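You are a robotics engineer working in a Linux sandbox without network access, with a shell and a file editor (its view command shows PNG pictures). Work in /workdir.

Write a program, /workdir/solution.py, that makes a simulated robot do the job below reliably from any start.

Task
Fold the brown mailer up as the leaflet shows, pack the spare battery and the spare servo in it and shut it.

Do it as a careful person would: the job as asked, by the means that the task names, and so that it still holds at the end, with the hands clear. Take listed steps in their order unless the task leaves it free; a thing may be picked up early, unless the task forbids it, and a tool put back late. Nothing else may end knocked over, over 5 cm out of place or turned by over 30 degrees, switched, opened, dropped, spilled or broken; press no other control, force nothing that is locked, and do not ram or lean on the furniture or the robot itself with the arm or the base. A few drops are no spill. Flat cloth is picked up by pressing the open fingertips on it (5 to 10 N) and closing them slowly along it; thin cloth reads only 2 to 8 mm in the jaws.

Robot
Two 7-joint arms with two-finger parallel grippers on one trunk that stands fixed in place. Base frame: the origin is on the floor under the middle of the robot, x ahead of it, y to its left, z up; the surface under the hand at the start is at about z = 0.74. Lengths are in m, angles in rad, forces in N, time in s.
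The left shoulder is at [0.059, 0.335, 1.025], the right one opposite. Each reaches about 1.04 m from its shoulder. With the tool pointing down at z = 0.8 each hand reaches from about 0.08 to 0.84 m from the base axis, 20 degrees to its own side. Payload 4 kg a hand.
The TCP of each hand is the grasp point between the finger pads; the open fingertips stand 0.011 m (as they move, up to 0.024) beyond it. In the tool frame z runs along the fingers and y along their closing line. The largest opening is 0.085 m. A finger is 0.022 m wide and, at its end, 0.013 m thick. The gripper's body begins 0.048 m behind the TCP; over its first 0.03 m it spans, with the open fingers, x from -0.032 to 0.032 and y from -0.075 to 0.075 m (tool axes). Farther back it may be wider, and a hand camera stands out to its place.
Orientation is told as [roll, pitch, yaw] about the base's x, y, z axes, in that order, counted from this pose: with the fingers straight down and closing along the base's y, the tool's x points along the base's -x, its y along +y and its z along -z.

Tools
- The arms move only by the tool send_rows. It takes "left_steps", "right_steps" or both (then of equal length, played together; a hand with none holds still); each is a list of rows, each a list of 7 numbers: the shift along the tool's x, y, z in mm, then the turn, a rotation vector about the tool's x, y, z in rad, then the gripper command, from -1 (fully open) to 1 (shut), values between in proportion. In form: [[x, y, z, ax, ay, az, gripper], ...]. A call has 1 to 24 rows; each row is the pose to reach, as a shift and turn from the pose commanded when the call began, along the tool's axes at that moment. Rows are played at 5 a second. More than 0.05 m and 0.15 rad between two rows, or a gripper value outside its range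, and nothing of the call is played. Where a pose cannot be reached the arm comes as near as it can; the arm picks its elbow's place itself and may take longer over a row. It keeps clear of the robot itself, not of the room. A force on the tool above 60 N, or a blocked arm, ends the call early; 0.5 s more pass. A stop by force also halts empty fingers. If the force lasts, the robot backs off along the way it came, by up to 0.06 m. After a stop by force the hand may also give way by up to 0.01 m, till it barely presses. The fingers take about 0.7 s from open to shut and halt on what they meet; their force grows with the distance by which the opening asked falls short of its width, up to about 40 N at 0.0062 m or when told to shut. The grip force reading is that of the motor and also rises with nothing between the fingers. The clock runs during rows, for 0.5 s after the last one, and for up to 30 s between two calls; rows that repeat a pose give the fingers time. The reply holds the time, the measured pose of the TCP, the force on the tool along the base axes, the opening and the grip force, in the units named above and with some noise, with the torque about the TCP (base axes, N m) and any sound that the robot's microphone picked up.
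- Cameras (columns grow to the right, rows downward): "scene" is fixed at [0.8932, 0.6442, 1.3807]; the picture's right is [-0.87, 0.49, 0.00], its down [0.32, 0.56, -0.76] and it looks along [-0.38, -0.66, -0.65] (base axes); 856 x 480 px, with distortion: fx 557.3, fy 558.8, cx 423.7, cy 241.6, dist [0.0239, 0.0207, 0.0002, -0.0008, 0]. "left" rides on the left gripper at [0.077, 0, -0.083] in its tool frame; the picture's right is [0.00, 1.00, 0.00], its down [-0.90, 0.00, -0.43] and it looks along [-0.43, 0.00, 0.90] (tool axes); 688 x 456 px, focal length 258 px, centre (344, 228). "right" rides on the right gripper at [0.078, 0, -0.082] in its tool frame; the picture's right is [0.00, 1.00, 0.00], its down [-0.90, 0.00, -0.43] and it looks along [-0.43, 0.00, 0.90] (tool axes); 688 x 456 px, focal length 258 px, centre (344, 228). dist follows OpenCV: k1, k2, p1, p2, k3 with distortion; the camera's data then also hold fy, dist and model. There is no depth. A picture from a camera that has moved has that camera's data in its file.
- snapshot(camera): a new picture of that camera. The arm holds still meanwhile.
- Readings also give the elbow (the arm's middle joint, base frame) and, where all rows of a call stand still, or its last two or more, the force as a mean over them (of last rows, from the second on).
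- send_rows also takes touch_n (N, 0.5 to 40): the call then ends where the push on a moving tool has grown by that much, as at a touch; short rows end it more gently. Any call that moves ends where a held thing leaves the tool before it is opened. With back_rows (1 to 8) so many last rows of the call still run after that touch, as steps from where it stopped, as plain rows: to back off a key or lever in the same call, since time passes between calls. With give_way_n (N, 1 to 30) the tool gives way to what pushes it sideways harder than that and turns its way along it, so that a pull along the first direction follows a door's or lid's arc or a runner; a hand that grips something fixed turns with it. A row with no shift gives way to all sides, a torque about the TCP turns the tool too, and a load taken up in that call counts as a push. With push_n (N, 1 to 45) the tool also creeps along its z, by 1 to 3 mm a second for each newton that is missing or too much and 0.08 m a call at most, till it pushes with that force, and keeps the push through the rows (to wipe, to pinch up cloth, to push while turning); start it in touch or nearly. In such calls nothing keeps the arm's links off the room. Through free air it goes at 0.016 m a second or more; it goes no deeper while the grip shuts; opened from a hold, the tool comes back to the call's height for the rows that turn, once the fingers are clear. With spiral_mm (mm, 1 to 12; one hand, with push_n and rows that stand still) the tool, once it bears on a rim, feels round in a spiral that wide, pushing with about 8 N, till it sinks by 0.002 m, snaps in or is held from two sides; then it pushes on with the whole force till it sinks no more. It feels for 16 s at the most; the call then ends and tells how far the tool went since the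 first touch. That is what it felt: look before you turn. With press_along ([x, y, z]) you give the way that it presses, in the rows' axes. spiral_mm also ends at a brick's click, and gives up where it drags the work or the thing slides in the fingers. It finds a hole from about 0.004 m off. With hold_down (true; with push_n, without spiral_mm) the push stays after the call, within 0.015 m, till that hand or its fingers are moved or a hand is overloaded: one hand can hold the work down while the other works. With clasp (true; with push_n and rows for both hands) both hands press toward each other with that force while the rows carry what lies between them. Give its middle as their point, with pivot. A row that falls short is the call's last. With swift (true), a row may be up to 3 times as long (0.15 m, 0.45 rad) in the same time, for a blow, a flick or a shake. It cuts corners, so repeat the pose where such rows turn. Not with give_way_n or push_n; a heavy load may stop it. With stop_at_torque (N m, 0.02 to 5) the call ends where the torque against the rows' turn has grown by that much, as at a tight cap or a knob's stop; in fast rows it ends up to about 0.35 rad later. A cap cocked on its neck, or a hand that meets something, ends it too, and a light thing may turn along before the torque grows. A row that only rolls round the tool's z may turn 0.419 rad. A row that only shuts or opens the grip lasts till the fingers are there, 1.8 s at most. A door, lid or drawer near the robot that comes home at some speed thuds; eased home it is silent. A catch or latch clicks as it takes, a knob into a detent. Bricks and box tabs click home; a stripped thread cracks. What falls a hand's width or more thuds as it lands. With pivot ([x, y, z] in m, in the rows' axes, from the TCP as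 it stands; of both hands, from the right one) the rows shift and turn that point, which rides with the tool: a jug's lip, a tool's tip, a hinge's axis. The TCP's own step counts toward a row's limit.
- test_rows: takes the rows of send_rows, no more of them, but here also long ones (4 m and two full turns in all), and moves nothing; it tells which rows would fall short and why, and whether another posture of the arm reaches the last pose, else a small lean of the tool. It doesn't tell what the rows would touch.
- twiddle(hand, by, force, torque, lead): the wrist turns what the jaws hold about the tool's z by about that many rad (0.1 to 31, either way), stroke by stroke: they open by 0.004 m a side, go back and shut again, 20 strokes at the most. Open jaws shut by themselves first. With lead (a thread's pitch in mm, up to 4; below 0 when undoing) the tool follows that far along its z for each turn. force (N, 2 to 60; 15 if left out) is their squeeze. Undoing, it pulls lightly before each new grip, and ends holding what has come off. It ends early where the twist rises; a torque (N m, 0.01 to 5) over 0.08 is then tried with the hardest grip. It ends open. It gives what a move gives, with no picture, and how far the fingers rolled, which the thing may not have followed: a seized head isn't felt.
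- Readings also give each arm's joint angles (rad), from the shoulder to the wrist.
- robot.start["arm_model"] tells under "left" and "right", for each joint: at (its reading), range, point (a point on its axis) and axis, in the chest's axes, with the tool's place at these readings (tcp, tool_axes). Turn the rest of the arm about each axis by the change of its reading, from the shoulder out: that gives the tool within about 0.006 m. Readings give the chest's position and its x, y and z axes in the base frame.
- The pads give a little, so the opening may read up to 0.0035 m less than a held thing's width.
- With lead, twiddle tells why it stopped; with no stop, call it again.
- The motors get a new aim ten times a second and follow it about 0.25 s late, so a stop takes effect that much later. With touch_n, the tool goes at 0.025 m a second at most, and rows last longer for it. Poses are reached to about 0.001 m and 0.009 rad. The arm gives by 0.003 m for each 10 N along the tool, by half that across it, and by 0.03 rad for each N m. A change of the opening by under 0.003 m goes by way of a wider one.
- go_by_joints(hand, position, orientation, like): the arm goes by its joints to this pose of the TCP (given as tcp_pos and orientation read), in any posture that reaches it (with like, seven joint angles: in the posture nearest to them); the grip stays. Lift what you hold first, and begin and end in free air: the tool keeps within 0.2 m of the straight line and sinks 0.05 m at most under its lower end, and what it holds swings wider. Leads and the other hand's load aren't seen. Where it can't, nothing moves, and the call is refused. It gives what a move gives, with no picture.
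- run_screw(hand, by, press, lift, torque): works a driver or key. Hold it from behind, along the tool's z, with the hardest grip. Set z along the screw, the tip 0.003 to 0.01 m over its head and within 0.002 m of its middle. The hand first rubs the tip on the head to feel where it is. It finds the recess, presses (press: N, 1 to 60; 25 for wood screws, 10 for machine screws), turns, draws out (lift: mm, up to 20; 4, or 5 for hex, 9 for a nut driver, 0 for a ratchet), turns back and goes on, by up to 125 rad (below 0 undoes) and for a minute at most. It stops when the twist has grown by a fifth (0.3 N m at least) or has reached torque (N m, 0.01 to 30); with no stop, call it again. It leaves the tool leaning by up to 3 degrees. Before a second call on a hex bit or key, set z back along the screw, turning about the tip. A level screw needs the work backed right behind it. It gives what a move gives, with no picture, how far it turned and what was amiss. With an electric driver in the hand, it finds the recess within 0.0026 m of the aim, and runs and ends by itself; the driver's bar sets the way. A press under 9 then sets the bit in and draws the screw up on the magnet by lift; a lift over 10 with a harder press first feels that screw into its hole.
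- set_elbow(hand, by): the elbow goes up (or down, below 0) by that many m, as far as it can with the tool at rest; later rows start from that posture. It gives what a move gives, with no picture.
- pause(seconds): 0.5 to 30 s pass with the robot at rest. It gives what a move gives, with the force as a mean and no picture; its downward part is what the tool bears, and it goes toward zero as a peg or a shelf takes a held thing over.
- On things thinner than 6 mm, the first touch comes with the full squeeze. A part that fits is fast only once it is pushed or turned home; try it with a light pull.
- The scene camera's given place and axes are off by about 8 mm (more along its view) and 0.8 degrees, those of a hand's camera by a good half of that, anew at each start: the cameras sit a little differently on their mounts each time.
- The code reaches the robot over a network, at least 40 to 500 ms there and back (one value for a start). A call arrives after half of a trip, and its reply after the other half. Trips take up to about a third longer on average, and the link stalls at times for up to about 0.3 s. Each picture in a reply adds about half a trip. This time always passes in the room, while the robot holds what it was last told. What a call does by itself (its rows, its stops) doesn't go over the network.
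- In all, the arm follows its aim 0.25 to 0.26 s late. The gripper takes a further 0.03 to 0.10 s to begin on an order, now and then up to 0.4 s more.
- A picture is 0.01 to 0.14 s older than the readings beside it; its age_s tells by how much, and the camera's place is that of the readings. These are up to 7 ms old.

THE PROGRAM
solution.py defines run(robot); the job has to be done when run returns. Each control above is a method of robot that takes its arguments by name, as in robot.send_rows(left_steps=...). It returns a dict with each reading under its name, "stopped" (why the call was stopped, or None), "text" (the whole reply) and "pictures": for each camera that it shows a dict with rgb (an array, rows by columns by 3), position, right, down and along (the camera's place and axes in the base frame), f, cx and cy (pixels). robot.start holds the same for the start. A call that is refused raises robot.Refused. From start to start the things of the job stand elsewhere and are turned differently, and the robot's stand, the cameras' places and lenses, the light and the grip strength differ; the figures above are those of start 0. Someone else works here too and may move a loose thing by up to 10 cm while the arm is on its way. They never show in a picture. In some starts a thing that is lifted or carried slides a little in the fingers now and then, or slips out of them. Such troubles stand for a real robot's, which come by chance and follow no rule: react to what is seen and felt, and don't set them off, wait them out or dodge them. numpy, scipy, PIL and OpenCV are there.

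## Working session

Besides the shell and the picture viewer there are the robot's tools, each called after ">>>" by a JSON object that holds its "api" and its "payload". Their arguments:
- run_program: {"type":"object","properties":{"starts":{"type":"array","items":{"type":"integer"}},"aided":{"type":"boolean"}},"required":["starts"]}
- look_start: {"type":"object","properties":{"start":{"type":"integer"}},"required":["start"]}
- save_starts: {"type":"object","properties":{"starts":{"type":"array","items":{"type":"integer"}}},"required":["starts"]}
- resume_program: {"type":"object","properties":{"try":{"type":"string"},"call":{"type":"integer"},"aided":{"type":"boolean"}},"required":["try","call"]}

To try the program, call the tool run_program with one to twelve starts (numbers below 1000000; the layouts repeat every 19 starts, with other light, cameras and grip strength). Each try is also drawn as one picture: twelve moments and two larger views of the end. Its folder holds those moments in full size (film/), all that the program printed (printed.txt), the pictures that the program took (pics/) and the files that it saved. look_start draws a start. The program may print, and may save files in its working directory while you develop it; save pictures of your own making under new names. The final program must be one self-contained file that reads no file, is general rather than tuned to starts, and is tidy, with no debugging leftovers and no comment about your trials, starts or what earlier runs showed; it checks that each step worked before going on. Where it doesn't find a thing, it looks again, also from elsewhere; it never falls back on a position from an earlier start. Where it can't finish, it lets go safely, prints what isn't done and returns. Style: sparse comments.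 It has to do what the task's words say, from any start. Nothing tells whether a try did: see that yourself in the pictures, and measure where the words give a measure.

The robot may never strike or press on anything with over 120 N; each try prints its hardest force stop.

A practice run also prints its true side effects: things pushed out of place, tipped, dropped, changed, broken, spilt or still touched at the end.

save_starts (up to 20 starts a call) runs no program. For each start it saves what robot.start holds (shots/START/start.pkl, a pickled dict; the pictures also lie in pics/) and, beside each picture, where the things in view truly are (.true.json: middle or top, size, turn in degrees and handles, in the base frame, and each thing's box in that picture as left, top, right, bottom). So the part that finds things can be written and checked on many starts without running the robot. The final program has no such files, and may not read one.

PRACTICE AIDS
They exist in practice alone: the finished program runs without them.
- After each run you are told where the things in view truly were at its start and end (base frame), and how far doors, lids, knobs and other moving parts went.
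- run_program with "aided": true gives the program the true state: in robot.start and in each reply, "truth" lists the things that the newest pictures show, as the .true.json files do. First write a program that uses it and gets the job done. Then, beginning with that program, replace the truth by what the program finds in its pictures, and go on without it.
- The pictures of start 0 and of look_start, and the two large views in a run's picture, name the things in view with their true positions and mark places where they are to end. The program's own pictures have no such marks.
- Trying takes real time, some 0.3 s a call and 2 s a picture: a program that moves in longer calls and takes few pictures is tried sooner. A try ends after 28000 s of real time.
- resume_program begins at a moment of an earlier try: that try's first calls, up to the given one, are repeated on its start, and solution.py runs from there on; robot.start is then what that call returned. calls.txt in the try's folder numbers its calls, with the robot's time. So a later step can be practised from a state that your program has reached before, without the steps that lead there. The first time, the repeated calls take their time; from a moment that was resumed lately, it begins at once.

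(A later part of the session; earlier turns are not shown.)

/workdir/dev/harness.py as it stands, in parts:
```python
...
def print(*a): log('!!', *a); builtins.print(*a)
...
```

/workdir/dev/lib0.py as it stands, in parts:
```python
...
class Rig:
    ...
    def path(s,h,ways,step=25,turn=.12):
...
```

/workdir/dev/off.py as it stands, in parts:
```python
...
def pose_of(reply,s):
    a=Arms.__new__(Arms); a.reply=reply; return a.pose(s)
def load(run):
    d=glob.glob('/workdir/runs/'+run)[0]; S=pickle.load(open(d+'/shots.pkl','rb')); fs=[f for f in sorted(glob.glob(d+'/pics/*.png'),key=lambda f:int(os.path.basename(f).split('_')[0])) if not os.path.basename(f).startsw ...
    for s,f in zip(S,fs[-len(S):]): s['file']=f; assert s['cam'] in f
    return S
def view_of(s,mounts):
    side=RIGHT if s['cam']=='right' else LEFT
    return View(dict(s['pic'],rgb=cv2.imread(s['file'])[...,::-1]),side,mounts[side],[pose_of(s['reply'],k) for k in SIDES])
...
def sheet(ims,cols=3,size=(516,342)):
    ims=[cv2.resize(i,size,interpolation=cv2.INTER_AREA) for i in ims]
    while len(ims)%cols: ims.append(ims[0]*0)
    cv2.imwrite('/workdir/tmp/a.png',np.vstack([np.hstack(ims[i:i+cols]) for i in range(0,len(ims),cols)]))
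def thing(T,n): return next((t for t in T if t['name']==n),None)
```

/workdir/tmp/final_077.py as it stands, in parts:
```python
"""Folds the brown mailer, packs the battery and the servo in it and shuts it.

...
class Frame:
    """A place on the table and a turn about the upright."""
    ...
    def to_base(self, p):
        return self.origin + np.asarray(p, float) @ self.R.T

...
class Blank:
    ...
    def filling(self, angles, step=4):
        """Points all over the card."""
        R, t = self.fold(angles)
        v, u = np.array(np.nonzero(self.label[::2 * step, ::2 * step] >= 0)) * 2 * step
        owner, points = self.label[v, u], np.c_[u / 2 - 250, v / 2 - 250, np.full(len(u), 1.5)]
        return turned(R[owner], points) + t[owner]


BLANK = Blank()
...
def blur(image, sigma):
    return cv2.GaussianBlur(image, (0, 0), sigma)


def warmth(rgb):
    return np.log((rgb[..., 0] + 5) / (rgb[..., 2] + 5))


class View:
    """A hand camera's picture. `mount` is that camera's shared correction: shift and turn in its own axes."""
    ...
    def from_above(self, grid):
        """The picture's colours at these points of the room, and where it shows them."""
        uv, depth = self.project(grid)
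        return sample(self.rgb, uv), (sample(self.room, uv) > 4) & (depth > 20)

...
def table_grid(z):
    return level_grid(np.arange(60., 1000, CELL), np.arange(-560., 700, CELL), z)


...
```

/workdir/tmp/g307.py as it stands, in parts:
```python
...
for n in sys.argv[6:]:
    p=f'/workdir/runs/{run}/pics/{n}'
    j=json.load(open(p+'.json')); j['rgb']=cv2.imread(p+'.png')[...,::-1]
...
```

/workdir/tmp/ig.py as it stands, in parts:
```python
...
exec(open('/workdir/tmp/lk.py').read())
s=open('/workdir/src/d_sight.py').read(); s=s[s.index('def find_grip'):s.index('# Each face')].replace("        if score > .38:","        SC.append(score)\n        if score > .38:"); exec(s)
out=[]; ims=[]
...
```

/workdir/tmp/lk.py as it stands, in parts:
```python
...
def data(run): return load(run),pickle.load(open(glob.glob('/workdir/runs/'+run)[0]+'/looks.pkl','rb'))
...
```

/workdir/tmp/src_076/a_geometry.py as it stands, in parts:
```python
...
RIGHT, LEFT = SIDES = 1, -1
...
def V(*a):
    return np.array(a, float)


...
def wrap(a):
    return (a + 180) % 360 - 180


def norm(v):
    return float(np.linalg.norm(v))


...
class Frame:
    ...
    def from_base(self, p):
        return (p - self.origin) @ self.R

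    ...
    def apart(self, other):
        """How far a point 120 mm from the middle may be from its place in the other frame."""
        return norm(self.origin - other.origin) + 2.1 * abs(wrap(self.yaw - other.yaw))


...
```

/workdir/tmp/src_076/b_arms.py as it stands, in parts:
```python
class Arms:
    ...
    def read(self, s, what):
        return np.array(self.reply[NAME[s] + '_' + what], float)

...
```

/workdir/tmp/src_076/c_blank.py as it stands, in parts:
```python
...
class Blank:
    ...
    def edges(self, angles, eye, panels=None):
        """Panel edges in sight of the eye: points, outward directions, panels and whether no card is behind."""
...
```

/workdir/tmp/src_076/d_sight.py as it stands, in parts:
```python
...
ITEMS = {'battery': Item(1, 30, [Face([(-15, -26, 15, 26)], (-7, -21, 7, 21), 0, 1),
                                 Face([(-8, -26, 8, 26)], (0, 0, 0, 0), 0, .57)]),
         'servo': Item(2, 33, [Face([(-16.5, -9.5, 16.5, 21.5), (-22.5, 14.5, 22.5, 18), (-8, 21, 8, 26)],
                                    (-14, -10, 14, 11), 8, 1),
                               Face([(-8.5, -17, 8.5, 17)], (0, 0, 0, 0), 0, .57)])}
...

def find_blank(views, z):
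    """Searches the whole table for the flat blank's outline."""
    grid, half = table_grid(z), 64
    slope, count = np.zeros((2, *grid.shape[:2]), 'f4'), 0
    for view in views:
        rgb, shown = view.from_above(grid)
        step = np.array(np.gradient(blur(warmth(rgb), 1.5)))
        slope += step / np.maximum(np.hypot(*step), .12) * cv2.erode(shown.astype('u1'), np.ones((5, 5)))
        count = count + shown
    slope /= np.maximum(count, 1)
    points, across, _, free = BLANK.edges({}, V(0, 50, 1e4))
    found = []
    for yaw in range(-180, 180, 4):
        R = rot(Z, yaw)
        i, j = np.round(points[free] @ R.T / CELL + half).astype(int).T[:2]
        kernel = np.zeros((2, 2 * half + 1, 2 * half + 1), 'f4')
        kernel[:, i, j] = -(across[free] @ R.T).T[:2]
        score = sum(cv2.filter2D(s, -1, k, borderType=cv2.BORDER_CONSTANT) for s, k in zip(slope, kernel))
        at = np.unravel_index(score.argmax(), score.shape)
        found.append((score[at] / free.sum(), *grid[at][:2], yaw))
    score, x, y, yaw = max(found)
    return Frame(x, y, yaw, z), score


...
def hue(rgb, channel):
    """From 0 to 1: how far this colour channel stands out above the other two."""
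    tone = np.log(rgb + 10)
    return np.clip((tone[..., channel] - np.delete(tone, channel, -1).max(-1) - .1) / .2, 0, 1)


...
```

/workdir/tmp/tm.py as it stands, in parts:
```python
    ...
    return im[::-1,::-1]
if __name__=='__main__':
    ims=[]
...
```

>>> {"api": "save_starts", "payload": {"starts": [400,401,402,403,404,405,406,407,408,409,410,411,412,413,414,415,416,417,418,419]}}

```text
shots/400: start.pkl, pics/000_scene.true.json, pics/000_right.true.json, pics/000_left.true.json
shots/401: start.pkl, pics/000_scene.true.json, pics/000_right.true.json, pics/000_left.true.json
shots/402: start.pkl, pics/000_scene.true.json, pics/000_right.true.json, pics/000_left.true.json
shots/403: start.pkl, pics/000_scene.true.json, pics/000_right.true.json, pics/000_left.true.json
shots/404: start.pkl, pics/000_scene.true.json, pics/000_right.true.json, pics/000_left.true.json
shots/405: start.pkl, pics/000_scene.true.json, pics/000_right.true.json, pics/000_left.true.json
shots/406: start.pkl, pics/000_scene.true.json, pics/000_right.true.json, pics/000_left.true.json
shots/407: start.pkl, pics/000_scene.true.json, pics/000_right.true.json, pics/000_left.true.json
shots/408: start.pkl, pics/000_scene.true.json, pics/000_right.true.json, pics/000_left.true.json
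shots/409: start.pkl, pics/000_scene.true.json, pics/000_right.true.json, pics/000_left.true.json
shots/410: start.pkl, pics/000_scene.true.json, pics/000_right.true.json, pics/000_left.true.json
shots/411: start.pkl, pics/000_scene.true.json, pics/000_right.true.json, pics/000_left.true.json
shots/412: start.pkl, pics/000_scene.true.json, pics/000_right.true.json, pics/000_left.true.json
shots/413: start.pkl, pics/000_scene.true.json, pics/000_right.true.json, pics/000_left.true.json
shots/414: start.pkl, pics/000_scene.true.json, pics/000_right.true.json, pics/000_left.true.json
shots/415: start.pkl, pics/000_scene.true.json, pics/000_right.true.json, pics/000_left.true.json
shots/416: start.pkl, pics/000_scene.true.json, pics/000_right.true.json, pics/000_left.true.json
shots/417: start.pkl, pics/000_scene.true.json, pics/000_right.true.json, pics/000_left.true.json
shots/418: start.pkl, pics/000_scene.true.json, pics/000_right.true.json, pics/000_left.true.json
shots/419: start.pkl, pics/000_scene.true.json, pics/000_right.true.json, pics/000_left.true.json
```

```bash
cd /workdir && python -c "
import json;print(json.dumps(json.load(open('shots/400/pics/000_right.true.json')))[:900])"; cat > tmp/cast.py <<'EOF'
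import sys,json,cv2,numpy as np,glob,os,importlib.util
sp=importlib.util.spec_from_file_location('S','/workdir/tmp/final_077.py');S=importlib.util.module_from_spec(sp);sp.loader.exec_module(S)
def ex(rgb,c):
    t=np.log(rgb+10); return t[...,c]-np.delete(t,c,-1).max(-1)
def stats(p,lay):
    j=json.load(open(p+'.json')); j['rgb']=cv2.imread(p+'.png')[...,::-1]
    v=S.View(j,1,np.zeros(6),[]); F=FR[lay]
    g=S.table_grid(740.); rgb,sh=v.from_above(g); rgb=S.blur(rgb,1)
    m=np.zeros(g.shape[:2],'u1'); c=np.round((F.to_base(S.BLANK.filling({},2))[:,:2]-g[0,0,:2])/4).astype(int); m[c[:,0],c[:,1]]=1
    d=cv2.distanceTransform(1-m,cv2.DIST_L2,5)*4; card=(cv2.erode(m,np.ones((7,7)))>0)&sh; ring=(d>20)&(d<60)&sh&(rgb.sum(2)>120)&(S.warmth(rgb)<.45)
    if card.sum()<100 or ring.sum()<100: return None
    card&=rgb.sum(2)>90
    P=lambda a,q:np.percentile(a,q)
    return [P(ex(rgb,2)[ring],80),P(ex(rgb,1)[ring],80),P(S.warmth(rgb)[ring],50),P(S.warmth(rgb)[card],50),P(rgb.mean(2)[ring],50)]
FR={}
for k in range(19):
    for cam in('right','left','scene'):
        T=json.load(open(f'/workdir/shots/{k}/pics/000_{cam}.true.json')); T=T['things'] if isinstance(T,dict) else T
        for t in T:
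            if t.get('name',t.get('label'))=='brown mailer': FR[k]=S.Frame(t['centre'][0]*1e3,t['centre'][1]*1e3,t.get('turn',t.get('yaw')),740)
if __name__=='__main__':
  rows=[]
  for d in sum((glob.glob('/workdir/'+g) for g in sys.argv[1:]),[]):
    n=int(d.replace('start','/').split('/')[-1])
    for cam in('right','left'):
        p=f'{d}/pics/000_{cam}'
        if os.path.exists(p+'.png') and n%19 in FR:
            s=stats(p,n%19)
            if s: rows.append((n,cam,*s))
  rows=list({r[:2]:r for r in rows}.values())
  print(len(rows),len(FR))
  for i,name in enumerate(['table blue','table green','table warmth','card warmth','table light']):
    r=sorted(rows,key=lambda r:r[2+i]); f=lambda r:'%d%s %.2f'%(r[0],r[1][0],r[2+i])
    print(name,'| low',*map(f,r[:5]),'| mid %.2f'%r[len(r)//2][2+i],'| high',*map(f,r[-8:]))
EOF
python tmp/cast.py 'shots/*' 'runs/07[235678]_*'
```

```text
{"time_s": 0.0, "things": [{"name": "brown mailer", "centre": [0.347, 0.021, 0.741], "size": [0.156, 0.093, 0.003], "yaw": -122.0, "tilt": 0, "foot_top_z": [0.74, 0.743], "box": [579, 0, 688, 111]}, {"name": "spare battery", "centre": [0.392, -0.21, 0.748], "size": [0.052, 0.03, 0.016], "yaw": -49.0, "tilt": 0, "foot_top_z": [0.74, 0.756], "box": [422, 47, 475, 102]}, {"name": "brown mailer inside", "top": [0.35, 0.019, 0.743], "size": [0.112, 0.066], "yaw": -122.0}, {"name": "spare servo", "centre": [0.307, -0.292, 0.749], "size": [0.045, 0.037, 0.017], "yaw": -175.0, "tilt": 0, "foot_top_z": [0.74, 0.757], "box": [365, 0, 399, 11]}, {"name": "brown mailer left lid wing", "centre": [0.515, 0.017, 0.741], "handles": [[0.532, 0.026, 0.741]], "moves": "turns", "axis": [0.85, -0.53, 0.0], "pivot": [0.503, 0.002, 0.741], "now": 0.0, "shut_open": [90.0, 0.0], "box": [562, 145, 618, 201]}, {"n
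181 19
table blue | low 205l -0.21 196l -0.20 416r -0.18 17r -0.16 93r -0.15 | mid -0.00 | high 307l 0.06 212r 0.07 88l 0.07 206l 0.08 207r 0.08 206r 0.09 307r 0.11 9l 0.12
table green | low 205l -0.12 17r -0.08 416r -0.08 9l -0.07 196l -0.07 | mid -0.00 | high 402l 0.03 10r 0.03 403r 0.03 191l 0.04 11l 0.05 2r 0.05 413r 0.05 318r 0.06
table warmth | low 9l -0.25 307r -0.18 206r -0.13 207r -0.13 212r -0.13 | mid 0.03 | high 205r 0.18 93l 0.18 93r 0.19 305r 0.20 17r 0.20 416r 0.20 196l 0.23 205l 0.25
card warmth | low 9l 0.36 314r 0.43 307r 0.45 320r 0.49 320l 0.50 | mid 0.68 | high 205r 0.86 416l 0.89 93r 0.89 93l 0.90 17r 0.90 416r 0.90 196l 0.92 205l 0.94
table light | low 198l 66.22 400l 66.46 400r 72.26 419l 72.40 419r 74.15 | mid 116.71 | high 417l 174.43 322r 176.47 201l 177.20 315r 178.02 408r 183.90 417r 187.76 315l 189.68 418r 205.87
```

```bash
cd /workdir && cat tmp/lk.py; cat dev/harness.py; ls -la runs/076_start193; ls tmp/*.py | tr '\n' ' '
```

```text
"lk.py RUN look..: overlay of truth/estimate on the views of these looks"
exec(open('/workdir/dev/off.py').read()); src=open('/workdir/dev/harness.py').read(); exec(src[:src.index('OVERRIDE =')])
import functools
@functools.lru_cache(None)
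def data(run): return load(run),pickle.load(open(glob.glob('/workdir/runs/'+run)[0]+'/looks.pkl','rb'))
def case(run,k):
    S,L=data(run); l=L[k]; vs=[view_of(S[i],l['mount']) for i in l['shots']]
    T={t['name'].replace('brown mailer ',''):t for i in l['shots'] for t in S[i]['truth'] or []}
    b=Bench.__new__(Bench); b.frame=Frame(*l['frame']); b.angles=dict(l['angles']); b.holding={}; b.z=l['frame'][3]
    return b,vs,l,true_state(T)
if __name__=='__main__':
    ims=[]
    for a in sys.argv[1:]:
        run,k=a.split(':'); b,vs,l,(F,A)=case(run,int(k))
        try: b.locate(vs,l['unsure'])
        except Failed as e: print(e)
        print(a,l['where'],{short(k):(round(b.angles[k]),A.get(k)) for k in l['unsure']})
        ims+=[overlay(v,b.frame,b.angles) for v in vs]
    sheet(ims,2,(688,456)) if len(ims)<=4 else sheet(ims,4,(430,285))
import sys, traceback, zlib, base64, copy
TN = {'front': 'front wall', 'back': 'back wall', 'lid': 'lid', 'tuck': 'tuck flap'}
for _s in SIDES:
    for _a, _b in (('front ear', 'front ear'), ('back ear', 'back ear'), ('outer', 'outer wall'), ('top', 'wall top'), ('inner', 'inner wall'), ('wing', 'lid wing')): TN[_a, _s] = NAME[_s] + ' ' + _b
def short(n): return n[:2].upper() if isinstance(n, str) else NAME[n[1]][0] + ''.join(w[0] for w in n[0].split()).upper()
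PIV = {'back wall': (0, 46.5), 'front wall': (0, -46.5), 'left outer wall': (-78.3, 0), 'right outer wall': (78.3, 0), 'brown mailer': (0, 0)}
def true_state(T):
    ang = {k: T[n]['now'] for k, n in TN.items() if n in T}
    if 'brown mailer' not in T: return None, ang
    yaw = T['brown mailer']['yaw']; R = rot(Z, yaw)[:2, :2]
    o = np.mean([V(*T[n].get('pivot', T[n]['centre'])[:2]) * 1000 - R @ p for n, p in PIV.items() if n in T], 0)
    return Frame(*o, yaw, 740), ang
OVERRIDE = True; STOP_AT = None; STATE = None
def fresh(spy, n): return {t['name'].replace('brown mailer ', ''): t for s in spy.shots[-n:] for t in s['truth'] or []}
def where():
    f = sys._getframe(2); out = []
    while f and len(out) < 2:
        if f.f_code.co_name not in ('look', 'confirm', 'arrive', 'move', 'reach', 'attempt', 'run', 'play', 'locate', 'call', 'raise_elbow', 'unwind', 'bear'): out.append('%s:%d' % (f.f_code.co_name, f.f_lineno))
        f = f.f_back
    return out[0] if out else ''
class DevJob(Job):
    looks = []
    def locate(self, views, unsure):
        spy = self.arms.robot; T = fresh(spy, len(views)); F, A = true_state(T); bad = None; t0 = time.process_time()
        self.looks.append(dict(shots=list(range(len(spy.shots) - len(views), len(spy.shots))), frame=(*self.frame.origin[:2], self.frame.yaw, self.z), angles=dict(self.angles), unsure=unsure, mount=copy.deepcopy(self.mount), where=where(), tag=spy.tag))
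        pickle.dump(self.looks, open('looks.pkl', 'wb'))
        try: Job.locate(self, views, unsure)
        except Failed as e: bad = e
        msg = '  look%d n=%d %s %s' % (len(self.looks) - 1, spy.n, where(), bad or '')
        if F: msg += ' (%.0f %.0f %.0f) err %.1f %.1f %.1f' % (*F.origin[:2], F.yaw, *F.from_base(self.frame.origin)[:2], wrap(self.frame.yaw - F.yaw)) + (' TILT %s' % T['brown mailer']['tilt'] if T['brown mailer']['tilt'] > 1 else '')
        else: msg += ' est (%.0f %.0f %.0f)' % (*self.frame.origin[:2], self.frame.yaw); A = A or {k: self.angles[k] for k in unsure if k in self.angles}
        msg += ' | ' + ' '.join('%s%s=%.0f' % ('?' * (k in unsure), short(k), a) + ('[%.0f]' % self.angles.get(k, 0) if abs(a - self.angles.get(k, 0)) > (3 if k in unsure else 8) else '') for k, a in A.items() if abs(a) > 1.5 or k in unsure or abs(self.angles.get(k, 0)) > 8)
        if OVERRIDE and F:
            if bad or F.apart(self.frame) > 4.5: self.frame = F; msg += ' FRAME!'
            for k, a in A.items():
                if abs(a - self.angles.get(k, 0)) > (6 if k in unsure or k == 'back' else 12): self.angles[k] = a; msg += ' %s!' % short(k)
        elif bad: log(msg); raise bad
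        log(msg)
    def find_items(self, views):
        try: Job.find_items(self, views)
        except Failed as e:
            log('  ITEMS', e)
            if not OVERRIDE: raise
        T = fresh(self.arms.robot, len(views)); msg = '  items'
        for k in sorted(ITEMS.keys() - self.packed.keys()):
            t = T.get('spare ' + k)
            if t:
                c = V(*t['centre']) * 1000; e = norm((self.items.get(k, c + 999) - c)[:2]); msg += ' %s %s m%s yaw %.0f tilt %s err %.0f' % (k, c, self.frame.from_base(c)[:2], wrap(t['yaw'] - self.frame.yaw), t['tilt'], e)
                if e > 20 and OVERRIDE: self.items[k] = V(*c[:2], self.z + 12); msg += ' ITEM!'
            else: msg += ' %s %s' % (k, self.items.get(k))
        log(msg)
    def pick(self, s, item, pose):
        t = fresh(self.arms.robot, 1).get('spare ' + item); e = t and (self.items[item] - V(*t['centre']) * 1000, t['yaw'], t['tilt'])
        log('  pick', item, NAME[s], e); Job.pick(self, s, item, pose); log('  picked gap %.1f' % self.arms.gap(s))
    def peer_in(self, item):
        n = len(self.looks); r = Job.peer_in(self, item); t = fresh(self.arms.robot, 2).get('spare ' + item)
        if len(self.looks) > n: log('  peer', item, r, self.packed, self.frame.from_base(self.items[item]), t and (self.frame.from_base(V(*t['centre']) * 1000), wrap(t['yaw'] - self.frame.yaw), t['tilt']))
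        return r
    def attempt(self, name, stage, *args):
        spy = self.arms.robot; spy.tag = name + str(list(args)); k = [x[1:] for x in self.stages()].index((stage, *args))
        log('== %d %s call %d t=%.0f' % (k, spy.tag, spy.moved, spy.last['clock']))
        st = {a: b for a, b in self.__dict__.items() if a != 'arms'}; st['frame'] = self.frame and (*self.frame.origin[:2], self.frame.yaw, self.z)
        st['places'] = [(*f.origin[:2], f.yaw, self.z) for f in getattr(self, 'places', [])]
        st['table'] = self.table and (self.table.inside.astype('i2'), self.table.clear.astype('i2')); st['aim'] = self.arms.aim
        open('state%d.txt' % k, 'w').write('%d %s' % (spy.moved, base64.b64encode(zlib.compress(pickle.dumps((k, st)))).decode()))
        if k == STOP_AT: return False
        ok = Job.attempt(self, name, stage, *args)
        if k == 0 and ok: log('  z %.1f' % self.z, 'places', [f.origin[:2] for f in self.places], 'mount', self.mount)
        return ok
_play = Arms.play
def play(self, paths, step=25, **o):
    h0 = len(self.heard); r = _play(self, paths, step, **o); heard = self.heard[h0:]; f = {s: self.force(s) for s in SIDES}
    if r and 'as was asked' not in r or heard or max(norm(f[s]) for s in paths) > 4 and 'push_n' not in o:
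        log('     n=%d %s' % (self.robot.n, where()), ' '.join('%s%s g%.0f' % (NAME[s][0], f[s].round(), self.gap(s)) for s in SIDES if norm(f[s]) > 2.5), (r or '')[:60], heard)
    return r
Arms.play = play
RES = []; _refine = Arms.refine
def refine(self, s):
    e = self.pose(s)[0] - self.aim[s][0]
    if self.aim_error[s][1][0, 0] < 1.5:
        RES.append(e)
        if norm(e) > 4: log('     aim off', NAME[s], where(), e, self.force(s))
    a = self.aim[s]; INREF.append(1); _refine(self, s); INREF.pop()
    RAW.append(('refine', s, a, self.aim[s], self.pose(s), self.force(s), where())); pickle.dump(RAW, open('raw.pkl', 'wb'))
Arms.refine = refine
RAW = []; INREF = []; _sync = Arms.sync
def sync(self, s):
    a = self.aim[s]; _sync(self, s)
    if not INREF: RAW.append(('sync', s, a, self.aim[s], self.pose(s), self.force(s), where()))
Arms.sync = sync
_call = Arms.call
def call(self, tool, **k):
    if tool in ('go_by_joints', 'set_elbow'): log('     %s %s %s' % (tool, k['hand'], where()), np.degrees(self.read(SIDES[k['hand'] == 'left'], 'joint angles')).round(), end=' ')
    r = _call(self, tool, **k)
    if tool in ('go_by_joints', 'set_elbow'): log(np.degrees(self.read(SIDES[k['hand'] == 'left'], 'joint angles')).round(), r['stopped'] or '')
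    return r
Arms.call = call
def print(*a): log('!!', *a); builtins.print(*a)
def run(robot):
    job = DevJob(Spy(robot)); stages = job.stages()
    if STATE:
        k, st = pickle.loads(zlib.decompress(base64.b64decode(STATE))); stages = stages[k:]; job.arms.aim = st.pop('aim'); job.arms.aim_error = {s: (job.arms.aim[s][0], Arms.SCATTER) for s in SIDES}
        tb = Table.__new__(Table); tb.grid = table_grid(st['z']); tb.inside, tb.clear = (x.astype('f4') for x in st['table'])
        job.__dict__.update(st, frame=Frame(*st['frame']), places=[Frame(*p) for p in st['places']], table=tb)
    try:
        while stages and job.attempt(*stages[0]): stages.pop(0)
    except Exception: log(traceback.format_exc()); raise
    job.let_go(); job.arms.robot.snapshot(camera='scene'); T = job.arms.robot.T
    log('  aim rms', np.sqrt(np.mean(np.square(RES), 0)).round(2).tolist(), len(RES))
    log('END', 'not done: ' + stages[0][0] if stages else 'DONE', 't=%.0f' % job.arms.robot.last['clock'], ' '.join('%s=%.0f' % (short(k), a) for k, a in true_state(T)[1].items()))
total 3168
drwxr-xr-x   4 agent agent    4096 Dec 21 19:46 .
drwxr-xr-x 201 agent agent    4096 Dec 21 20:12 ..
-rw-r--r--   1 agent agent    9944 Jan  1  1970 calls.txt
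drwxr-xr-x   2 agent agent    4096 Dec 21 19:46 film
-rw-r--r--   1 agent agent 1254991 Jan  1  1970 film.png
-rw-r--r--   1 agent agent   12383 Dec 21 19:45 log.txt
-rw-r--r--   1 agent agent   37509 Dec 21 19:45 looks.pkl
drwxr-xr-x   2 agent agent   12288 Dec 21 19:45 pics
-rw-r--r--   1 agent agent      49 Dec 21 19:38 printed.txt
-rw-r--r--   1 agent agent  103108 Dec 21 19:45 raw.pkl
-rw-r--r--   1 agent agent  276903 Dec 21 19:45 replies.txt
-rw-r--r--   1 agent agent  679827 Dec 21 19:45 shots.pkl
-rw-r--r--   1 agent agent   90867 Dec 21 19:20 solution.py
-rw-r--r--   1 agent agent     458 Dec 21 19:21 state0.txt
-rw-r--r--   1 agent agent   41111 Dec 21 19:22 state1.txt
-rw-r--r--   1 agent agent   41352 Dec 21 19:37 state10.txt
-rw-r--r--   1 agent agent   41388 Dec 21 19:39 state11.txt
-rw-r--r--   1 agent agent   41360 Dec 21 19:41 state12.txt
-rw-r--r--   1 agent agent   41484 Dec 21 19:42 state13.txt
-rw-r--r--   1 agent agent   41488 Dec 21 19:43 state14.txt
-rw-r--r--   1 agent agent   41500 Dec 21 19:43 state15.txt
-rw-r--r--   1 agent agent   41496 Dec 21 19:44 state16.txt
-rw-r--r--   1 agent agent   41199 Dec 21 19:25 state2.txt
-rw-r--r--   1 agent agent   41264 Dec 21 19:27 state3.txt
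-rw-r--r--   1 agent agent   41064 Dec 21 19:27 state4.txt
-rw-r--r--   1 agent agent   41284 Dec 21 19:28 state5.txt
-rw-r--r--   1 agent agent   41308 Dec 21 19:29 state6.txt
-rw-r--r--   1 agent agent   41300 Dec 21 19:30 state7.txt
-rw-r--r--   1 agent agent   41312 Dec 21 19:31 state8.txt
-rw-r--r--   1 agent agent   41332 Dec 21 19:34 state9.txt
tmp/cast.py tmp/cs.py tmp/e.py tmp/ed.py tmp/er.py tmp/er2.py tmp/f.py tmp/fake.py tmp/final_077.py tmp/g.py tmp/g307.py tmp/geo.py tmp/gs.py tmp/ig.py tmp/ig2.py tmp/j.py tmp/j2.py tmp/j3.py tmp/j4.py tmp/k2.py tmp/keys.py tmp/kf.py tmp/lid.py tmp/lk.py tmp/lo.py tmp/m.py tmp/m3.py tmp/ortho.py tmp/pi.py tmp/pi2.py tmp/rect.py tmp/se.py tmp/sh.py tmp/shr.py tmp/sj.py tmp/st.py tmp/t.py tmp/tm.py tmp/top.py tmp/tr.py tmp/v1.py tmp/v2.py tmp/v3.py tmp/v4.py tmp/v5.py tmp/v6.py tmp/v7.py tmp/ws.py 
```

```bash
cd /workdir && cat dev/off.py dev/probe.py; cat tmp/ig2.py; cat tmp/fake.py; cat tmp/ed.py
```

```text
import glob,pickle,json,os,sys,time
for f in sorted(glob.glob('/workdir/src/*.py')): exec(compile(open(f).read(),f,'exec'))
np.set_printoptions(precision=1,suppress=True,linewidth=200)
def pose_of(reply,s):
    a=Arms.__new__(Arms); a.reply=reply; return a.pose(s)
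def load(run):
    d=glob.glob('/workdir/runs/'+run)[0]; S=pickle.load(open(d+'/shots.pkl','rb')); fs=[f for f in sorted(glob.glob(d+'/pics/*.png'),key=lambda f:int(os.path.basename(f).split('_')[0])) if not os.path.basename(f).startswith('000')]
    for s,f in zip(S,fs[-len(S):]): s['file']=f; assert s['cam'] in f
    return S
def view_of(s,mounts):
    side=RIGHT if s['cam']=='right' else LEFT
    return View(dict(s['pic'],rgb=cv2.imread(s['file'])[...,::-1]),side,mounts[side],[pose_of(s['reply'],k) for k in SIDES])
def overlay(v,F,ang,k=1):
    im=cv2.resize(np.ascontiguousarray((255*(v.rgb[...,::-1]/255)**.8).astype('u1')),None,fx=k,fy=k); im[cv2.resize(v.room,None,fx=k,fy=k)==0,0]=120
    p,a,o,free,uv,n=v.edges(F,ang)
    for q,f in zip(uv,free): cv2.circle(im,tuple(np.round((q+.5)*k-.5).astype(int)),1,(0,255,0) if f else (255,0,255),-1)
    return im
def sheet(ims,cols=3,size=(516,342)):
    ims=[cv2.resize(i,size,interpolation=cv2.INTER_AREA) for i in ims]
    while len(ims)%cols: ims.append(ims[0]*0)
    cv2.imwrite('/workdir/tmp/a.png',np.vstack([np.hstack(ims[i:i+cols]) for i in range(0,len(ims),cols)]))
def thing(T,n): return next((t for t in T if t['name']==n),None)
import builtins, pickle, time
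np.set_printoptions(precision=1, suppress=True, linewidth=200)
def log(*a, **k):
    with open('log.txt', 'a') as f: builtins.print(*a, file=f, **k)
class Spy:
    "dev only: records replies, truth and the hands' poses per picture"
    def __init__(s, robot): s.r = robot; s.start = robot.start; s.Refused = robot.Refused; s.last = robot.start; s.shots = []; s.T = {}; s.n = 0; s.moved = 0; s.tag = ''; s.note(robot.start)
    def note(s, r):
        for t in r.get('truth') or []: s.T[t['name'].replace('brown mailer ', '')] = dict(t, at=s.last['clock'])
    def __getattr__(s, name):
        def call(**kw):
            r = getattr(s.r, name)(**kw); s.n += 1
            if name == 'snapshot':
                s.note(r); cam = kw['camera']
                s.shots.append(dict(cam=cam, n=s.n, tag=s.tag, truth=r.get('truth'), pic={k: v for k, v in r['pictures'][cam].items() if k != 'rgb'},
                                    reply={k: v for k, v in s.last.items() if k not in ('pictures', 'text', 'truth', 'arm_model')}))
                pickle.dump(s.shots, open('shots.pkl', 'wb'))
            else:
                s.last = r; s.moved = s.n if name == "send_rows" else s.moved
                open('replies.txt', 'a').write('--- %d %s %s %s\n%s\n' % (s.n, s.tag, name, {k: (len(v) if k.endswith('steps') else v) for k, v in kw.items()}, r['text']))
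            return r
        return call
__name__='x'
exec(open('/workdir/tmp/lk.py').read())
def cases(pat,item):
    for d in sorted(glob.glob('/workdir/runs/'+pat)):
        run=os.path.basename(d); S,L=data(run); used={i for l in L if not l['where'].startswith('peer_in') for i in l['shots']}; M=L[-1]['mount']
        for i,sh in enumerate(S):
            if i<6 or i in used: continue
            t=thing(sh['truth'],'spare '+item)
            if not t: continue
            side=RIGHT if sh['cam']=='right' else LEFT
            c=V(*t['centre'])*1000; tip=pose_of(sh['reply'],side)[0]
            if norm((c-tip)[:2])>95: continue
            yield run[4:],i,view_of(sh,M),c,t
def crop(v,c,half=36):
    u=np.arange(-half,half+.1,.5); grid=c+np.stack([*np.meshgrid(u,u),np.full((len(u),len(u)),6)],-1)
    return v.from_above(grid)[0]
if sys.argv[1]=='show':
    ims=[]
    for run,i,v,c,t in cases(sys.argv[2],sys.argv[3]):
        rgb=crop(v,c); a=(255*(rgb[...,::-1]/255)**.7).astype('u1'); h=(hue(rgb,ITEMS[sys.argv[3]].channel)*255).astype('u1')
        im=np.ascontiguousarray(np.hstack([a,np.dstack([h]*3)])); cv2.putText(im,'%s %d'%(run[5:],i),(2,12),0,.45,(0,0,255)); ims.append(im)
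    sheet(ims,6,(232,116))
"fake.py RUN [p_fail]: runs the whole job on a kinematic stand-in, to catch Python errors"
exec(open('/workdir/dev/off.py').read())
run_=sys.argv[1]; PF=float(sys.argv[2]) if len(sys.argv)>2 else 0; rng=np.random.default_rng(int(sys.argv[3]) if len(sys.argv)>3 else 0)
S=load(run_); st=pickle.load(open('/workdir/shots/%d/start.pkl'%(int(run_.split('start')[1])%19),'rb'))
class Fake:
    class Refused(Exception): pass
    def __init__(s): s.start=dict(st); s.r=dict(st); s.rows=0; s.g={k:85 for k in SIDES}
    def put(s,n,p,R): s.r[n+'_tcp_pos']=p/1000; s.r[n+'_orientation']=Rotation.from_matrix(R@DOWN).as_euler('xyz')
    def send_rows(s,**k):
        s.r=dict(s.r,text='heard a click',stopped=None); f=sys._getframe(3).f_code.co_name
        for q in SIDES:
            rows=k.get(NAME[q]+'_steps')
            if rows:
                a=np.array([[0]*7]+rows); assert len(rows)<=24 and np.linalg.norm(np.diff(a[:,:3],axis=0),axis=1).max()<=50 and np.isfinite(a).all()
                p,R,_=job.arms.aim[q]; s.put(NAME[q],p+R@a[-1,:3],R@rotvec(a[-1,3:6])); g=(1-a[-1,6])*42.5
                s.r[NAME[q]+'_finger_gap']=max(g,30*(f=='pick' or bool(job.carried)))/1000; n=len(rows)
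        s.rows+=n
        if f=='survey' and 'touch_n' in k: s.r['stopped']='touch'; p=s.r[NAME[job.nearer_hand(job.frame.origin)]+'_tcp_pos']; p[2]=.767
        elif rng.random()<PF: s.r['stopped']='force'
        return s.r
    def pause(s,seconds): s.rows+=5*seconds; return s.r
    def set_elbow(s,**k): return s.r
    def go_by_joints(s,hand,position,orientation,like): s.r=dict(s.r,**{hand+'_tcp_pos':position,hand+'_orientation':orientation}); return s.r
USUAL={'front':(22,86),'tuck':(20,52),'inner':(28,50),'outer':(50,),'back':(76,)}
class J(Job):
    n=0
    def view(self,s):
        self.n+=1; return view_of(S[min(self.n-1,5)],self.mount)
    def locate(self,views,unsure):
        for k,(lo,hi) in unsure.items():
            a=self.angles.get(k,0); u=USUAL.get(k if isinstance(k,str) else k[0],())
            self.angles[k]=a if a>45 else next((x for x in u if a<x<=hi),a)
    def find_items(self,views):
        if not self.items: Job.find_items(self,views)
    def set_down(self,s,item,pose): Job.set_down(self,s,item,pose); self.items[item]=V(*pose[0][:2],752); print('  parked',item,pose[0],'crowding %.1f'%self.table.crowding(pose))
    def pick(self,s,item,pose): print('  pick',item,pose[0],'heading %.0f crowding %.1f'%(heading_and_lean(pose[1])[0],self.table.crowding(pose))); Job.pick(self,s,item,pose)
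def rng_score(): return [.5,.9][np.random.rand()<.5]
def find_packed(view,item,frame): return frame.from_base(job.items[item])+np.zeros((200,3))
def find_grip(view,item,near): return rng_score(),Frame(*job.items[item][:2],job.frame.yaw+(0 if job.in_box(item) else 127),740),0
job=J(Fake()); stages=job.stages(); t0=time.time()
while stages and job.attempt(*stages[0]): stages.pop(0)
job.let_go(); job.rise(230); print(run_,'left',len(stages),'rows',job.arms.robot.rows,'cpu %.0f'%(time.time()-t0))
def edit(f,*pairs):
    import glob
    p=glob.glob('/workdir/src/%s*.py'%f)[0] if len(f)==1 else f; s=open(p).read()
    for a,b in zip(pairs[::2],pairs[1::2]):
        if isinstance(a,tuple):
            i=s.index(a[0]); j=s.index(a[1],i); s=s[:i]+b+s[j:]
        else:
            assert s.count(a)==1,(s.count(a),a); s=s.replace(a,b)
    open(p,'w').write(s)
```

```bash
cd /workdir && cp -r src tmp/src_078 2>/dev/null; cat > tmp/ds.py <<'EOF'
__name__='x'
exec(open('/workdir/tmp/lk.py').read())
def table_gain(views,frame):
    points,across,_,free=BLANK.edges({},V(0,50,1e4)); ring=frame.to_base(points[free]+15*across[free])[None]
    out={}
    for s in SIDES:
        c=np.median(np.vstack([rgb[shown] for rgb,shown in (v.from_above(ring) for v in views if v.side==s)]),0); out[s]=c.mean()/c
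    return out
D=[]
for d in sorted(glob.glob('/workdir/runs/07[2356]_*')):
    run=os.path.basename(d)
    try: S,L=data(run)
    except Exception as e: print(run,'skip'); continue
    if not all('file' in s for s in S): continue
    M=L[-1]['mount']; used={i for l in L for i in l['shots']}
    G=table_gain([view_of(s,M) for s in S[:6]],Frame(*L[0]['frame'])); n0=len(D)
    for i,sh in enumerate(S):
        if i<6 or i in used: continue
        side=RIGHT if sh['cam']=='right' else LEFT; tip=pose_of(sh['reply'],side)[0]
        ts=[(norm((V(*t['centre'])*1000-tip)[:2]),item,t) for item in ITEMS for t in [thing(sh['truth'],'spare '+item)] if t]
        if not ts: continue
        dist,item,t=min(ts,key=lambda a:abs(a[0]-45))
        if dist>70 or dist<25: continue
        D.append(dict(run=run,i=i,shot=sh,mount=M,gain=G[side],item=item,t=t))
    print(run,len(D)-n0,np.round(G[1],2).tolist(),np.round(G[-1],2).tolist(),flush=True)
pickle.dump(D,open('/workdir/tmp/ds.pkl','wb')); print(len(D))
EOF
python tmp/ds.py
```

```text
072_start100 2 [0.8600000143051147, 0.9900000095367432, 1.2100000381469727] [0.8999999761581421, 0.9700000286102295, 1.1699999570846558]
072_start102 2 [0.9100000262260437, 0.9599999785423279, 1.1699999570846558] [0.9300000071525574, 0.949999988079071, 1.149999976158142]
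072_start104 2 [0.8399999737739563, 1.0399999618530273, 1.1699999570846558] [0.8399999737739563, 1.0, 1.2200000286102295]
072_start123 2 [0.9599999785423279, 0.9399999976158142, 1.1200000047683716] [0.8899999856948853, 0.9700000286102295, 1.190000057220459]
072_start88 2 [0.9200000166893005, 0.9900000095367432, 1.100000023841858] [0.9399999976158142, 0.9800000190734863, 1.100000023841858]
072_start89 2 [0.8999999761581421, 0.9599999785423279, 1.1799999475479126] [0.8700000047683716, 0.9700000286102295, 1.2100000381469727]
072_start90 1 [0.8399999737739563, 0.949999988079071, 1.3200000524520874] [0.8600000143051147, 0.9399999976158142, 1.2899999618530273]
072_start91 2 [0.9300000071525574, 1.0, 1.090000033378601] [0.9800000190734863, 0.9800000190734863, 1.0399999618530273]
072_start92 2 [0.8500000238418579, 0.9599999785423279, 1.2799999713897705] [0.8299999833106995, 0.9599999785423279, 1.3200000524520874]
072_start93 2 [0.8199999928474426, 0.9599999785423279, 1.350000023841858] [0.8100000023841858, 0.9599999785423279, 1.3799999952316284]
072_start94 1 [0.9700000286102295, 0.9900000095367432, 1.0499999523162842] [0.9300000071525574, 0.9800000190734863, 1.100000023841858]
072_start95 2 [0.8100000023841858, 1.0, 1.2899999618530273] [0.8100000023841858, 0.9700000286102295, 1.3700000047683716]
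073_start100 4 [0.8600000143051147, 0.9900000095367432, 1.2100000381469727] [0.8999999761581421, 0.9700000286102295, 1.1699999570846558]
073_start102 4 [0.9100000262260437, 0.9599999785423279, 1.159999966621399] [0.9300000071525574, 0.949999988079071, 1.149999976158142]
073_start104 6 [0.8500000238418579, 1.0299999713897705, 1.1699999570846558] [0.8500000238418579, 1.0, 1.2200000286102295]
073_start88 4 [0.9200000166893005, 0.9900000095367432, 1.1100000143051147] [0.9399999976158142, 0.9700000286102295, 1.100000023841858]
075_start190 4 [0.8399999737739563, 0.9800000190734863, 1.2599999904632568] [0.800000011920929, 0.9700000286102295, 1.3799999952316284]
075_start191 3 [0.9300000071525574, 0.9900000095367432, 1.090000033378601] [0.949999988079071, 0.9599999785423279, 1.1100000143051147]
075_start192 4 [0.8100000023841858, 0.9700000286102295, 1.3600000143051147] [0.8199999928474426, 0.949999988079071, 1.3600000143051147]
075_start193 47 [0.8700000047683716, 0.9800000190734863, 1.190000057220459] [0.8500000238418579, 0.9900000095367432, 1.2100000381469727]
075_start194 5 [0.9200000166893005, 0.9800000190734863, 1.1200000047683716] [0.9100000262260437, 0.9800000190734863, 1.1399999856948853]
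075_start195 3 [0.8600000143051147, 0.949999988079071, 1.2799999713897705] [0.8700000047683716, 0.949999988079071, 1.2599999904632568]
075_start196 4 [0.8500000238418579, 0.9800000190734863, 1.2400000095367432] [0.800000011920929, 0.9900000095367432, 1.350000023841858]
075_start197 4 [0.8799999952316284, 0.9900000095367432, 1.1699999570846558] [0.9599999785423279, 0.9700000286102295, 1.090000033378601]
075_start198 4 [0.8399999737739563, 0.9800000190734863, 1.2799999713897705] [0.8700000047683716, 0.9599999785423279, 1.2400000095367432]
075_start199 5 [0.8500000238418579, 0.9900000095367432, 1.2400000095367432] [0.8399999737739563, 0.9800000190734863, 1.2599999904632568]
075_start200 5 [0.8399999737739563, 0.949999988079071, 1.309999942779541] [0.8600000143051147, 0.9599999785423279, 1.2599999904632568]
075_start201 4 [0.8700000047683716, 1.0099999904632568, 1.159999966621399] [0.8700000047683716, 1.0199999809265137, 1.159999966621399]
076_start193 8 [0.8799999952316284, 0.9800000190734863, 1.190000057220459] [0.8600000143051147, 0.9900000095367432, 1.2100000381469727]
076_start195 4 [0.8600000143051147, 0.949999988079071, 1.2799999713897705] [0.8700000047683716, 0.9399999976158142, 1.2599999904632568]
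076_start199 4 [0.8399999737739563, 0.9900000095367432, 1.2400000095367432] [0.8399999737739563, 0.9800000190734863, 1.2599999904632568]
076_start202 5 [0.9100000262260437, 0.9800000190734863, 1.1399999856948853] [0.8899999856948853, 0.9700000286102295, 1.190000057220459]
076_start203 6 [0.8999999761581421, 0.9599999785423279, 1.1799999475479126] [0.9200000166893005, 0.9599999785423279, 1.149999976158142]
076_start204 4 [0.8399999737739563, 0.9599999785423279, 1.3200000524520874] [0.8399999737739563, 0.949999988079071, 1.3200000524520874]
076_start205 4 [0.8500000238418579, 0.9900000095367432, 1.2300000190734863] [0.8100000023841858, 0.9900000095367432, 1.3200000524520874]
076_start206 11 [0.9800000190734863, 0.9900000095367432, 1.0399999618530273] [0.9700000286102295, 0.9700000286102295, 1.0700000524520874]
076_start207 4 [0.9599999785423279, 1.0, 1.0499999523162842] [0.9200000166893005, 1.0, 1.090000033378601]
076_start208 3 [0.949999988079071, 0.9900000095367432, 1.0700000524520874] [0.9399999976158142, 0.9900000095367432, 1.0700000524520874]
076_start212 8 [0.9399999976158142, 1.0, 1.059999942779541] [0.9200000166893005, 1.0099999904632568, 1.0800000429153442]
076_start214 4 [0.8600000143051147, 0.949999988079071, 1.2699999809265137] [0.8399999737739563, 0.9700000286102295, 1.2899999618530273]
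197
```

```bash
cd /workdir && sed -i 's/V(0,50,1e4)/V(0,50,500)/' tmp/ds.py && cat > tmp/wb.py <<'EOF'
__name__='x'
exec(open('/workdir/tmp/lk.py').read())
src0=open('/workdir/src/d_sight.py').read(); ns=dict(globals()); exec(src0.replace('V(0, 50, 1e4)','V(0, 50, 500)'),ns)
points,across,_,free=BLANK.edges({},V(0,50,500))
for d in sorted(glob.glob('/workdir/runs/07[356]_*')):
    run=os.path.basename(d); S,L=data(run); M=L[-1]['mount']; vs=[view_of(s,M) for s in S[:6]]; F=Frame(*L[0]['frame']); out=''
    for s in SIDES:
        c=[np.median(np.vstack([rgb[shown] for rgb,shown in (v.from_above(F.to_base(P)[None]) for v in vs if v.side==s)]),0) for P in (points[free]+15*across[free],BLANK.filling({},8))]
        l=[np.log(x/x[1])[[0,2]] for x in c]
        out+=' | table %5.2f %5.2f  card-table %5.2f %5.2f'%(*l[0],*(l[1]-l[0]))
    v0=[view_of(s,{k:np.zeros(6) for k in SIDES}) for s in S[:4]]
    a=find_blank(v0,740); b=ns['find_blank'](v0,740)
    print(run[4:],out,' blank %.2f/%.0f %.2f/%.0f'%(a[1],a[0].apart(F),b[1],b[0].apart(F)),flush=True)
EOF
python tmp/wb.py; python tmp/ds.py | tail -1
```

```text
start100  | table  0.08 -0.16  card-table  0.19 -0.39 | table  0.03 -0.12  card-table  0.21 -0.40  blank 0.34/6 0.56/6
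start102  | table -0.00  0.02  card-table  0.25 -0.45 | table -0.04  0.03  card-table  0.26 -0.45  blank 0.44/3 0.72/3
start104  | table  0.13 -0.05  card-table  0.16 -0.42 | table  0.05 -0.06  card-table  0.23 -0.38  blank 0.46/2 0.77/2
start88  | table -0.02  0.04  card-table  0.26 -0.42 | table -0.05  0.04  card-table  0.27 -0.42  blank 0.47/4 0.77/4
start190  | table  0.02 -0.05  card-table  0.25 -0.39 | table -0.05 -0.01  card-table  0.28 -0.42  blank 0.41/7 0.68/7
start191  | table -0.02 -0.03  card-table  0.26 -0.43 | table -0.07 -0.00  card-table  0.27 -0.45  blank 0.41/8 0.69/8
start192  | table  0.04 -0.06  card-table  0.26 -0.41 | table  0.03 -0.07  card-table  0.26 -0.42  blank 0.36/6 0.60/5
start193  | table  0.01 -0.11  card-table  0.26 -0.46 | table  0.02 -0.10  card-table  0.26 -0.46  blank 0.46/6 0.76/6
start194  | table  0.00 -0.02  card-table  0.27 -0.44 | table  0.03 -0.05  card-table  0.25 -0.46  blank 0.41/3 0.68/3
start195  | table -0.03 -0.01  card-table  0.24 -0.42 | table -0.05 -0.01  card-table  0.25 -0.42  blank 0.35/5 0.56/5
start196  | table  0.04 -0.10  card-table  0.26 -0.45 | table  0.11 -0.13  card-table  0.26 -0.48  blank 0.50/6 0.82/6
start197  | table  0.03 -0.05  card-table  0.24 -0.47 | table -0.03 -0.00  card-table  0.29 -0.50  blank 0.50/3 0.83/3
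start198  | table  0.04 -0.09  card-table  0.28 -0.49 | table -0.00 -0.06  card-table  0.26 -0.48  blank 0.45/8 0.73/8
start199  | table  0.09 -0.07  card-table  0.24 -0.43 | table  0.04 -0.01  card-table  0.23 -0.42  blank 0.32/6 0.51/6
start200  | table  0.00 -0.04  card-table  0.26 -0.44 | table -0.03 -0.00  card-table  0.26 -0.44  blank 0.47/6 0.76/6
start201  | table  0.04 -0.01  card-table  0.26 -0.44 | table  0.07  0.00  card-table  0.25 -0.43  blank 0.46/6 0.76/6
start193  | table  0.01 -0.11  card-table  0.25 -0.45 | table  0.02 -0.10  card-table  0.27 -0.46  blank 0.46/5 0.76/5
start195  | table -0.03 -0.01  card-table  0.25 -0.42 | table -0.05 -0.01  card-table  0.25 -0.42  blank 0.35/5 0.56/5
start199  | table  0.09 -0.07  card-table  0.25 -0.42 | table  0.04 -0.01  card-table  0.23 -0.42  blank 0.31/6 0.51/6
start202  | table -0.01 -0.02  card-table  0.26 -0.47 | table -0.00 -0.05  card-table  0.26 -0.47  blank 0.51/2 0.85/2
start203  | table -0.01 -0.02  card-table  0.26 -0.45 | table -0.06  0.01  card-table  0.27 -0.45  blank 0.42/8 0.70/8
start204  | table  0.02 -0.11  card-table  0.27 -0.44 | table  0.01 -0.07  card-table  0.25 -0.44  blank 0.38/8 0.63/8
start205  | table  0.09 -0.09  card-table  0.25 -0.41 | table  0.13 -0.10  card-table  0.25 -0.42  blank 0.47/5 0.77/5
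start206  | table -0.04  0.08  card-table  0.24 -0.42 | table -0.04  0.07  card-table  0.25 -0.44  blank 0.42/4 0.68/4
start207  | table -0.05  0.05  card-table  0.28 -0.47 | table  0.01  0.03  card-table  0.28 -0.46  blank 0.51/2 0.84/2
start208  | table -0.03  0.04  card-table  0.24 -0.43 | table -0.02  0.06  card-table  0.26 -0.45  blank 0.49/3 0.81/3
start212  | table -0.05  0.05  card-table  0.24 -0.41 | table -0.04  0.01  card-table  0.24 -0.39  blank 0.49/6 0.82/6
start214  | table -0.02  0.01  card-table  0.25 -0.39 | table  0.04  0.00  card-table  0.25 -0.42  blank 0.34/9 0.54/5
197
```

```bash
cd /workdir && cat > tmp/gv.py <<'EOF'
__name__='x'
exec(open('/workdir/tmp/lk.py').read())
D=pickle.load(open('/workdir/tmp/ds.pkl','rb'))
D=[d for k,d in enumerate(D) if not (d['run']=='075_start193' and k%5)]
def mk(d,bal=True,cast=(1,1,1)):
    v=view_of(d['shot'],d['mount'])
    if bal: v.rgb=np.minimum(v.rgb*(d['gain']/d['gain'].min()).astype('f4'),255)
    v.rgb=v.rgb*np.array(cast,'f4'); return v
def err(d,res):
    sc,fr,off=res; c=V(*d['t']['centre'])*1000; e=fr.from_base(c)[:2]-(0,off)
    dy=wrap(fr.yaw-d['t']['yaw']+(90 if d['item']=='battery' else 0))
    if d['item']=='battery': dy=(dy+90)%180-90
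    return sc,e[0],e[1],dy
def evaluate(f,show=True,**k):
    R=[]
    for d in D:
        c=V(*d['t']['centre'][:2],.752)*1000+V(5,-4,0); R.append(err(d,f(mk(d,**k),d['item'],c)))
    R=np.array(R)
    for item in ITEMS:
        m=np.array([d['item']==item for d in D]); r=R[m]
        print(item,m.sum(),'score',np.percentile(r[:,0],[0,5,25,50,100]).round(2).tolist(),*[(n,np.percentile(abs(r[:,i]),[50,90,100]).round(1).tolist()) for i,n in((1,'x'),(2,'y'),(3,'yaw'))])
    if show:
        for k,(d,r) in enumerate(zip(D,R)):
            if r[0]<.5 or abs(r[1])>4 or abs(r[2])>5 or abs(r[3])>10: print('  ',k,d['run'],d['i'],d['item'],d['t']['tilt'],'%.2f %.1f %.1f %.0f'%tuple(r))
    return R
def show(ks,f):
    ims=[]
    for k in ks:
        d=D[k]; v=mk(d); near=V(*d['t']['centre'][:2],.752)*1000; sc,fr,off=f(v,d['item'],near+V(5,-4,0))
        u=np.arange(-45,45,.5); rgb=v.from_above(near+np.stack([*np.meshgrid(u,u),np.full((len(u),len(u)),3)],-1))[0]
        im=np.ascontiguousarray((255*(rgb[...,::-1]/255)**.7).astype('u1')); h=(hue(rgb,ITEMS[d['item']].channel)*255).astype('u1')
        P=lambda q:tuple(np.round((fr.to_base(q)[:2]-near[:2]+45)/.5).astype(int).tolist())
        for s in(1,-1): cv2.line(im,P((s*27,-11,0)),P((s*27,11,0)),(0,0,255),2)
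        cv2.putText(im,'%d %.2f'%(k,sc),(3,14),0,.5,(0,255,255),1,cv2.LINE_AA); ims.append(np.hstack([im,np.dstack([h]*3)]))
    sheet(ims,4,(360,180))
EOF
cat > tmp/e1.py <<'EOF'
exec(open('/workdir/tmp/gv.py').read())
print('raw'); evaluate(find_grip,False,bal=False)
print('balanced'); evaluate(find_grip)
EOF
time python tmp/e1.py
```

```text
Still running in the background as job /tmp/bash_jobs.1000/332a8a621c2f (pid 5861).
```

```bash
cat /tmp/bash_jobs.1000/332a8a621c2f/std*; top -bn1 | head -12; free -m
```

```text
top - 21:15:32 up  4:46,  0 users,  load average: 1.20, 1.08, 0.89
Tasks: 76 total, 2 running, 74 sleep, 0 d-sleep, 0 stopped, 0 zombie
%Cpu(s): 52.4 us,  2.4 sy,  0.0 ni, 45.2 id,  0.0 wa,  0.0 hi,  0.0 si,  0.0 st 
MiB Mem :   3987.2 total,   3413.2 free,    420.4 used,    394.1 buff/cache     
MiB Swap:      0.0 total,      0.0 free,      0.0 used.   3566.8 avail Mem 

  PID USER      PR  NI    VIRT    RES    SHR S  %CPU  %MEM     TIME+ COMMAND
 5865 agent     20   0  494772 111716  49764 R  97.8   2.7  16:39.00 python3.13
 1024 root      20   0   19908  14236   5544 S   4.9   0.3   2:26.08 python3.13
    1 root      10 -10   62952  12168   9180 S   0.0   0.3   1:45.32 process_a+
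    2 root      20   0       0      0      0 S   0.0   0.0   0:00.01 kthreadd
    3 root      20   0       0      0      0 S   0.0   0.0   0:00.00 pool_work+
               total        used        free      shared  buff/cache   available
Mem:            3987         420        3413          13         394        3566
Swap:              0           0           0
```

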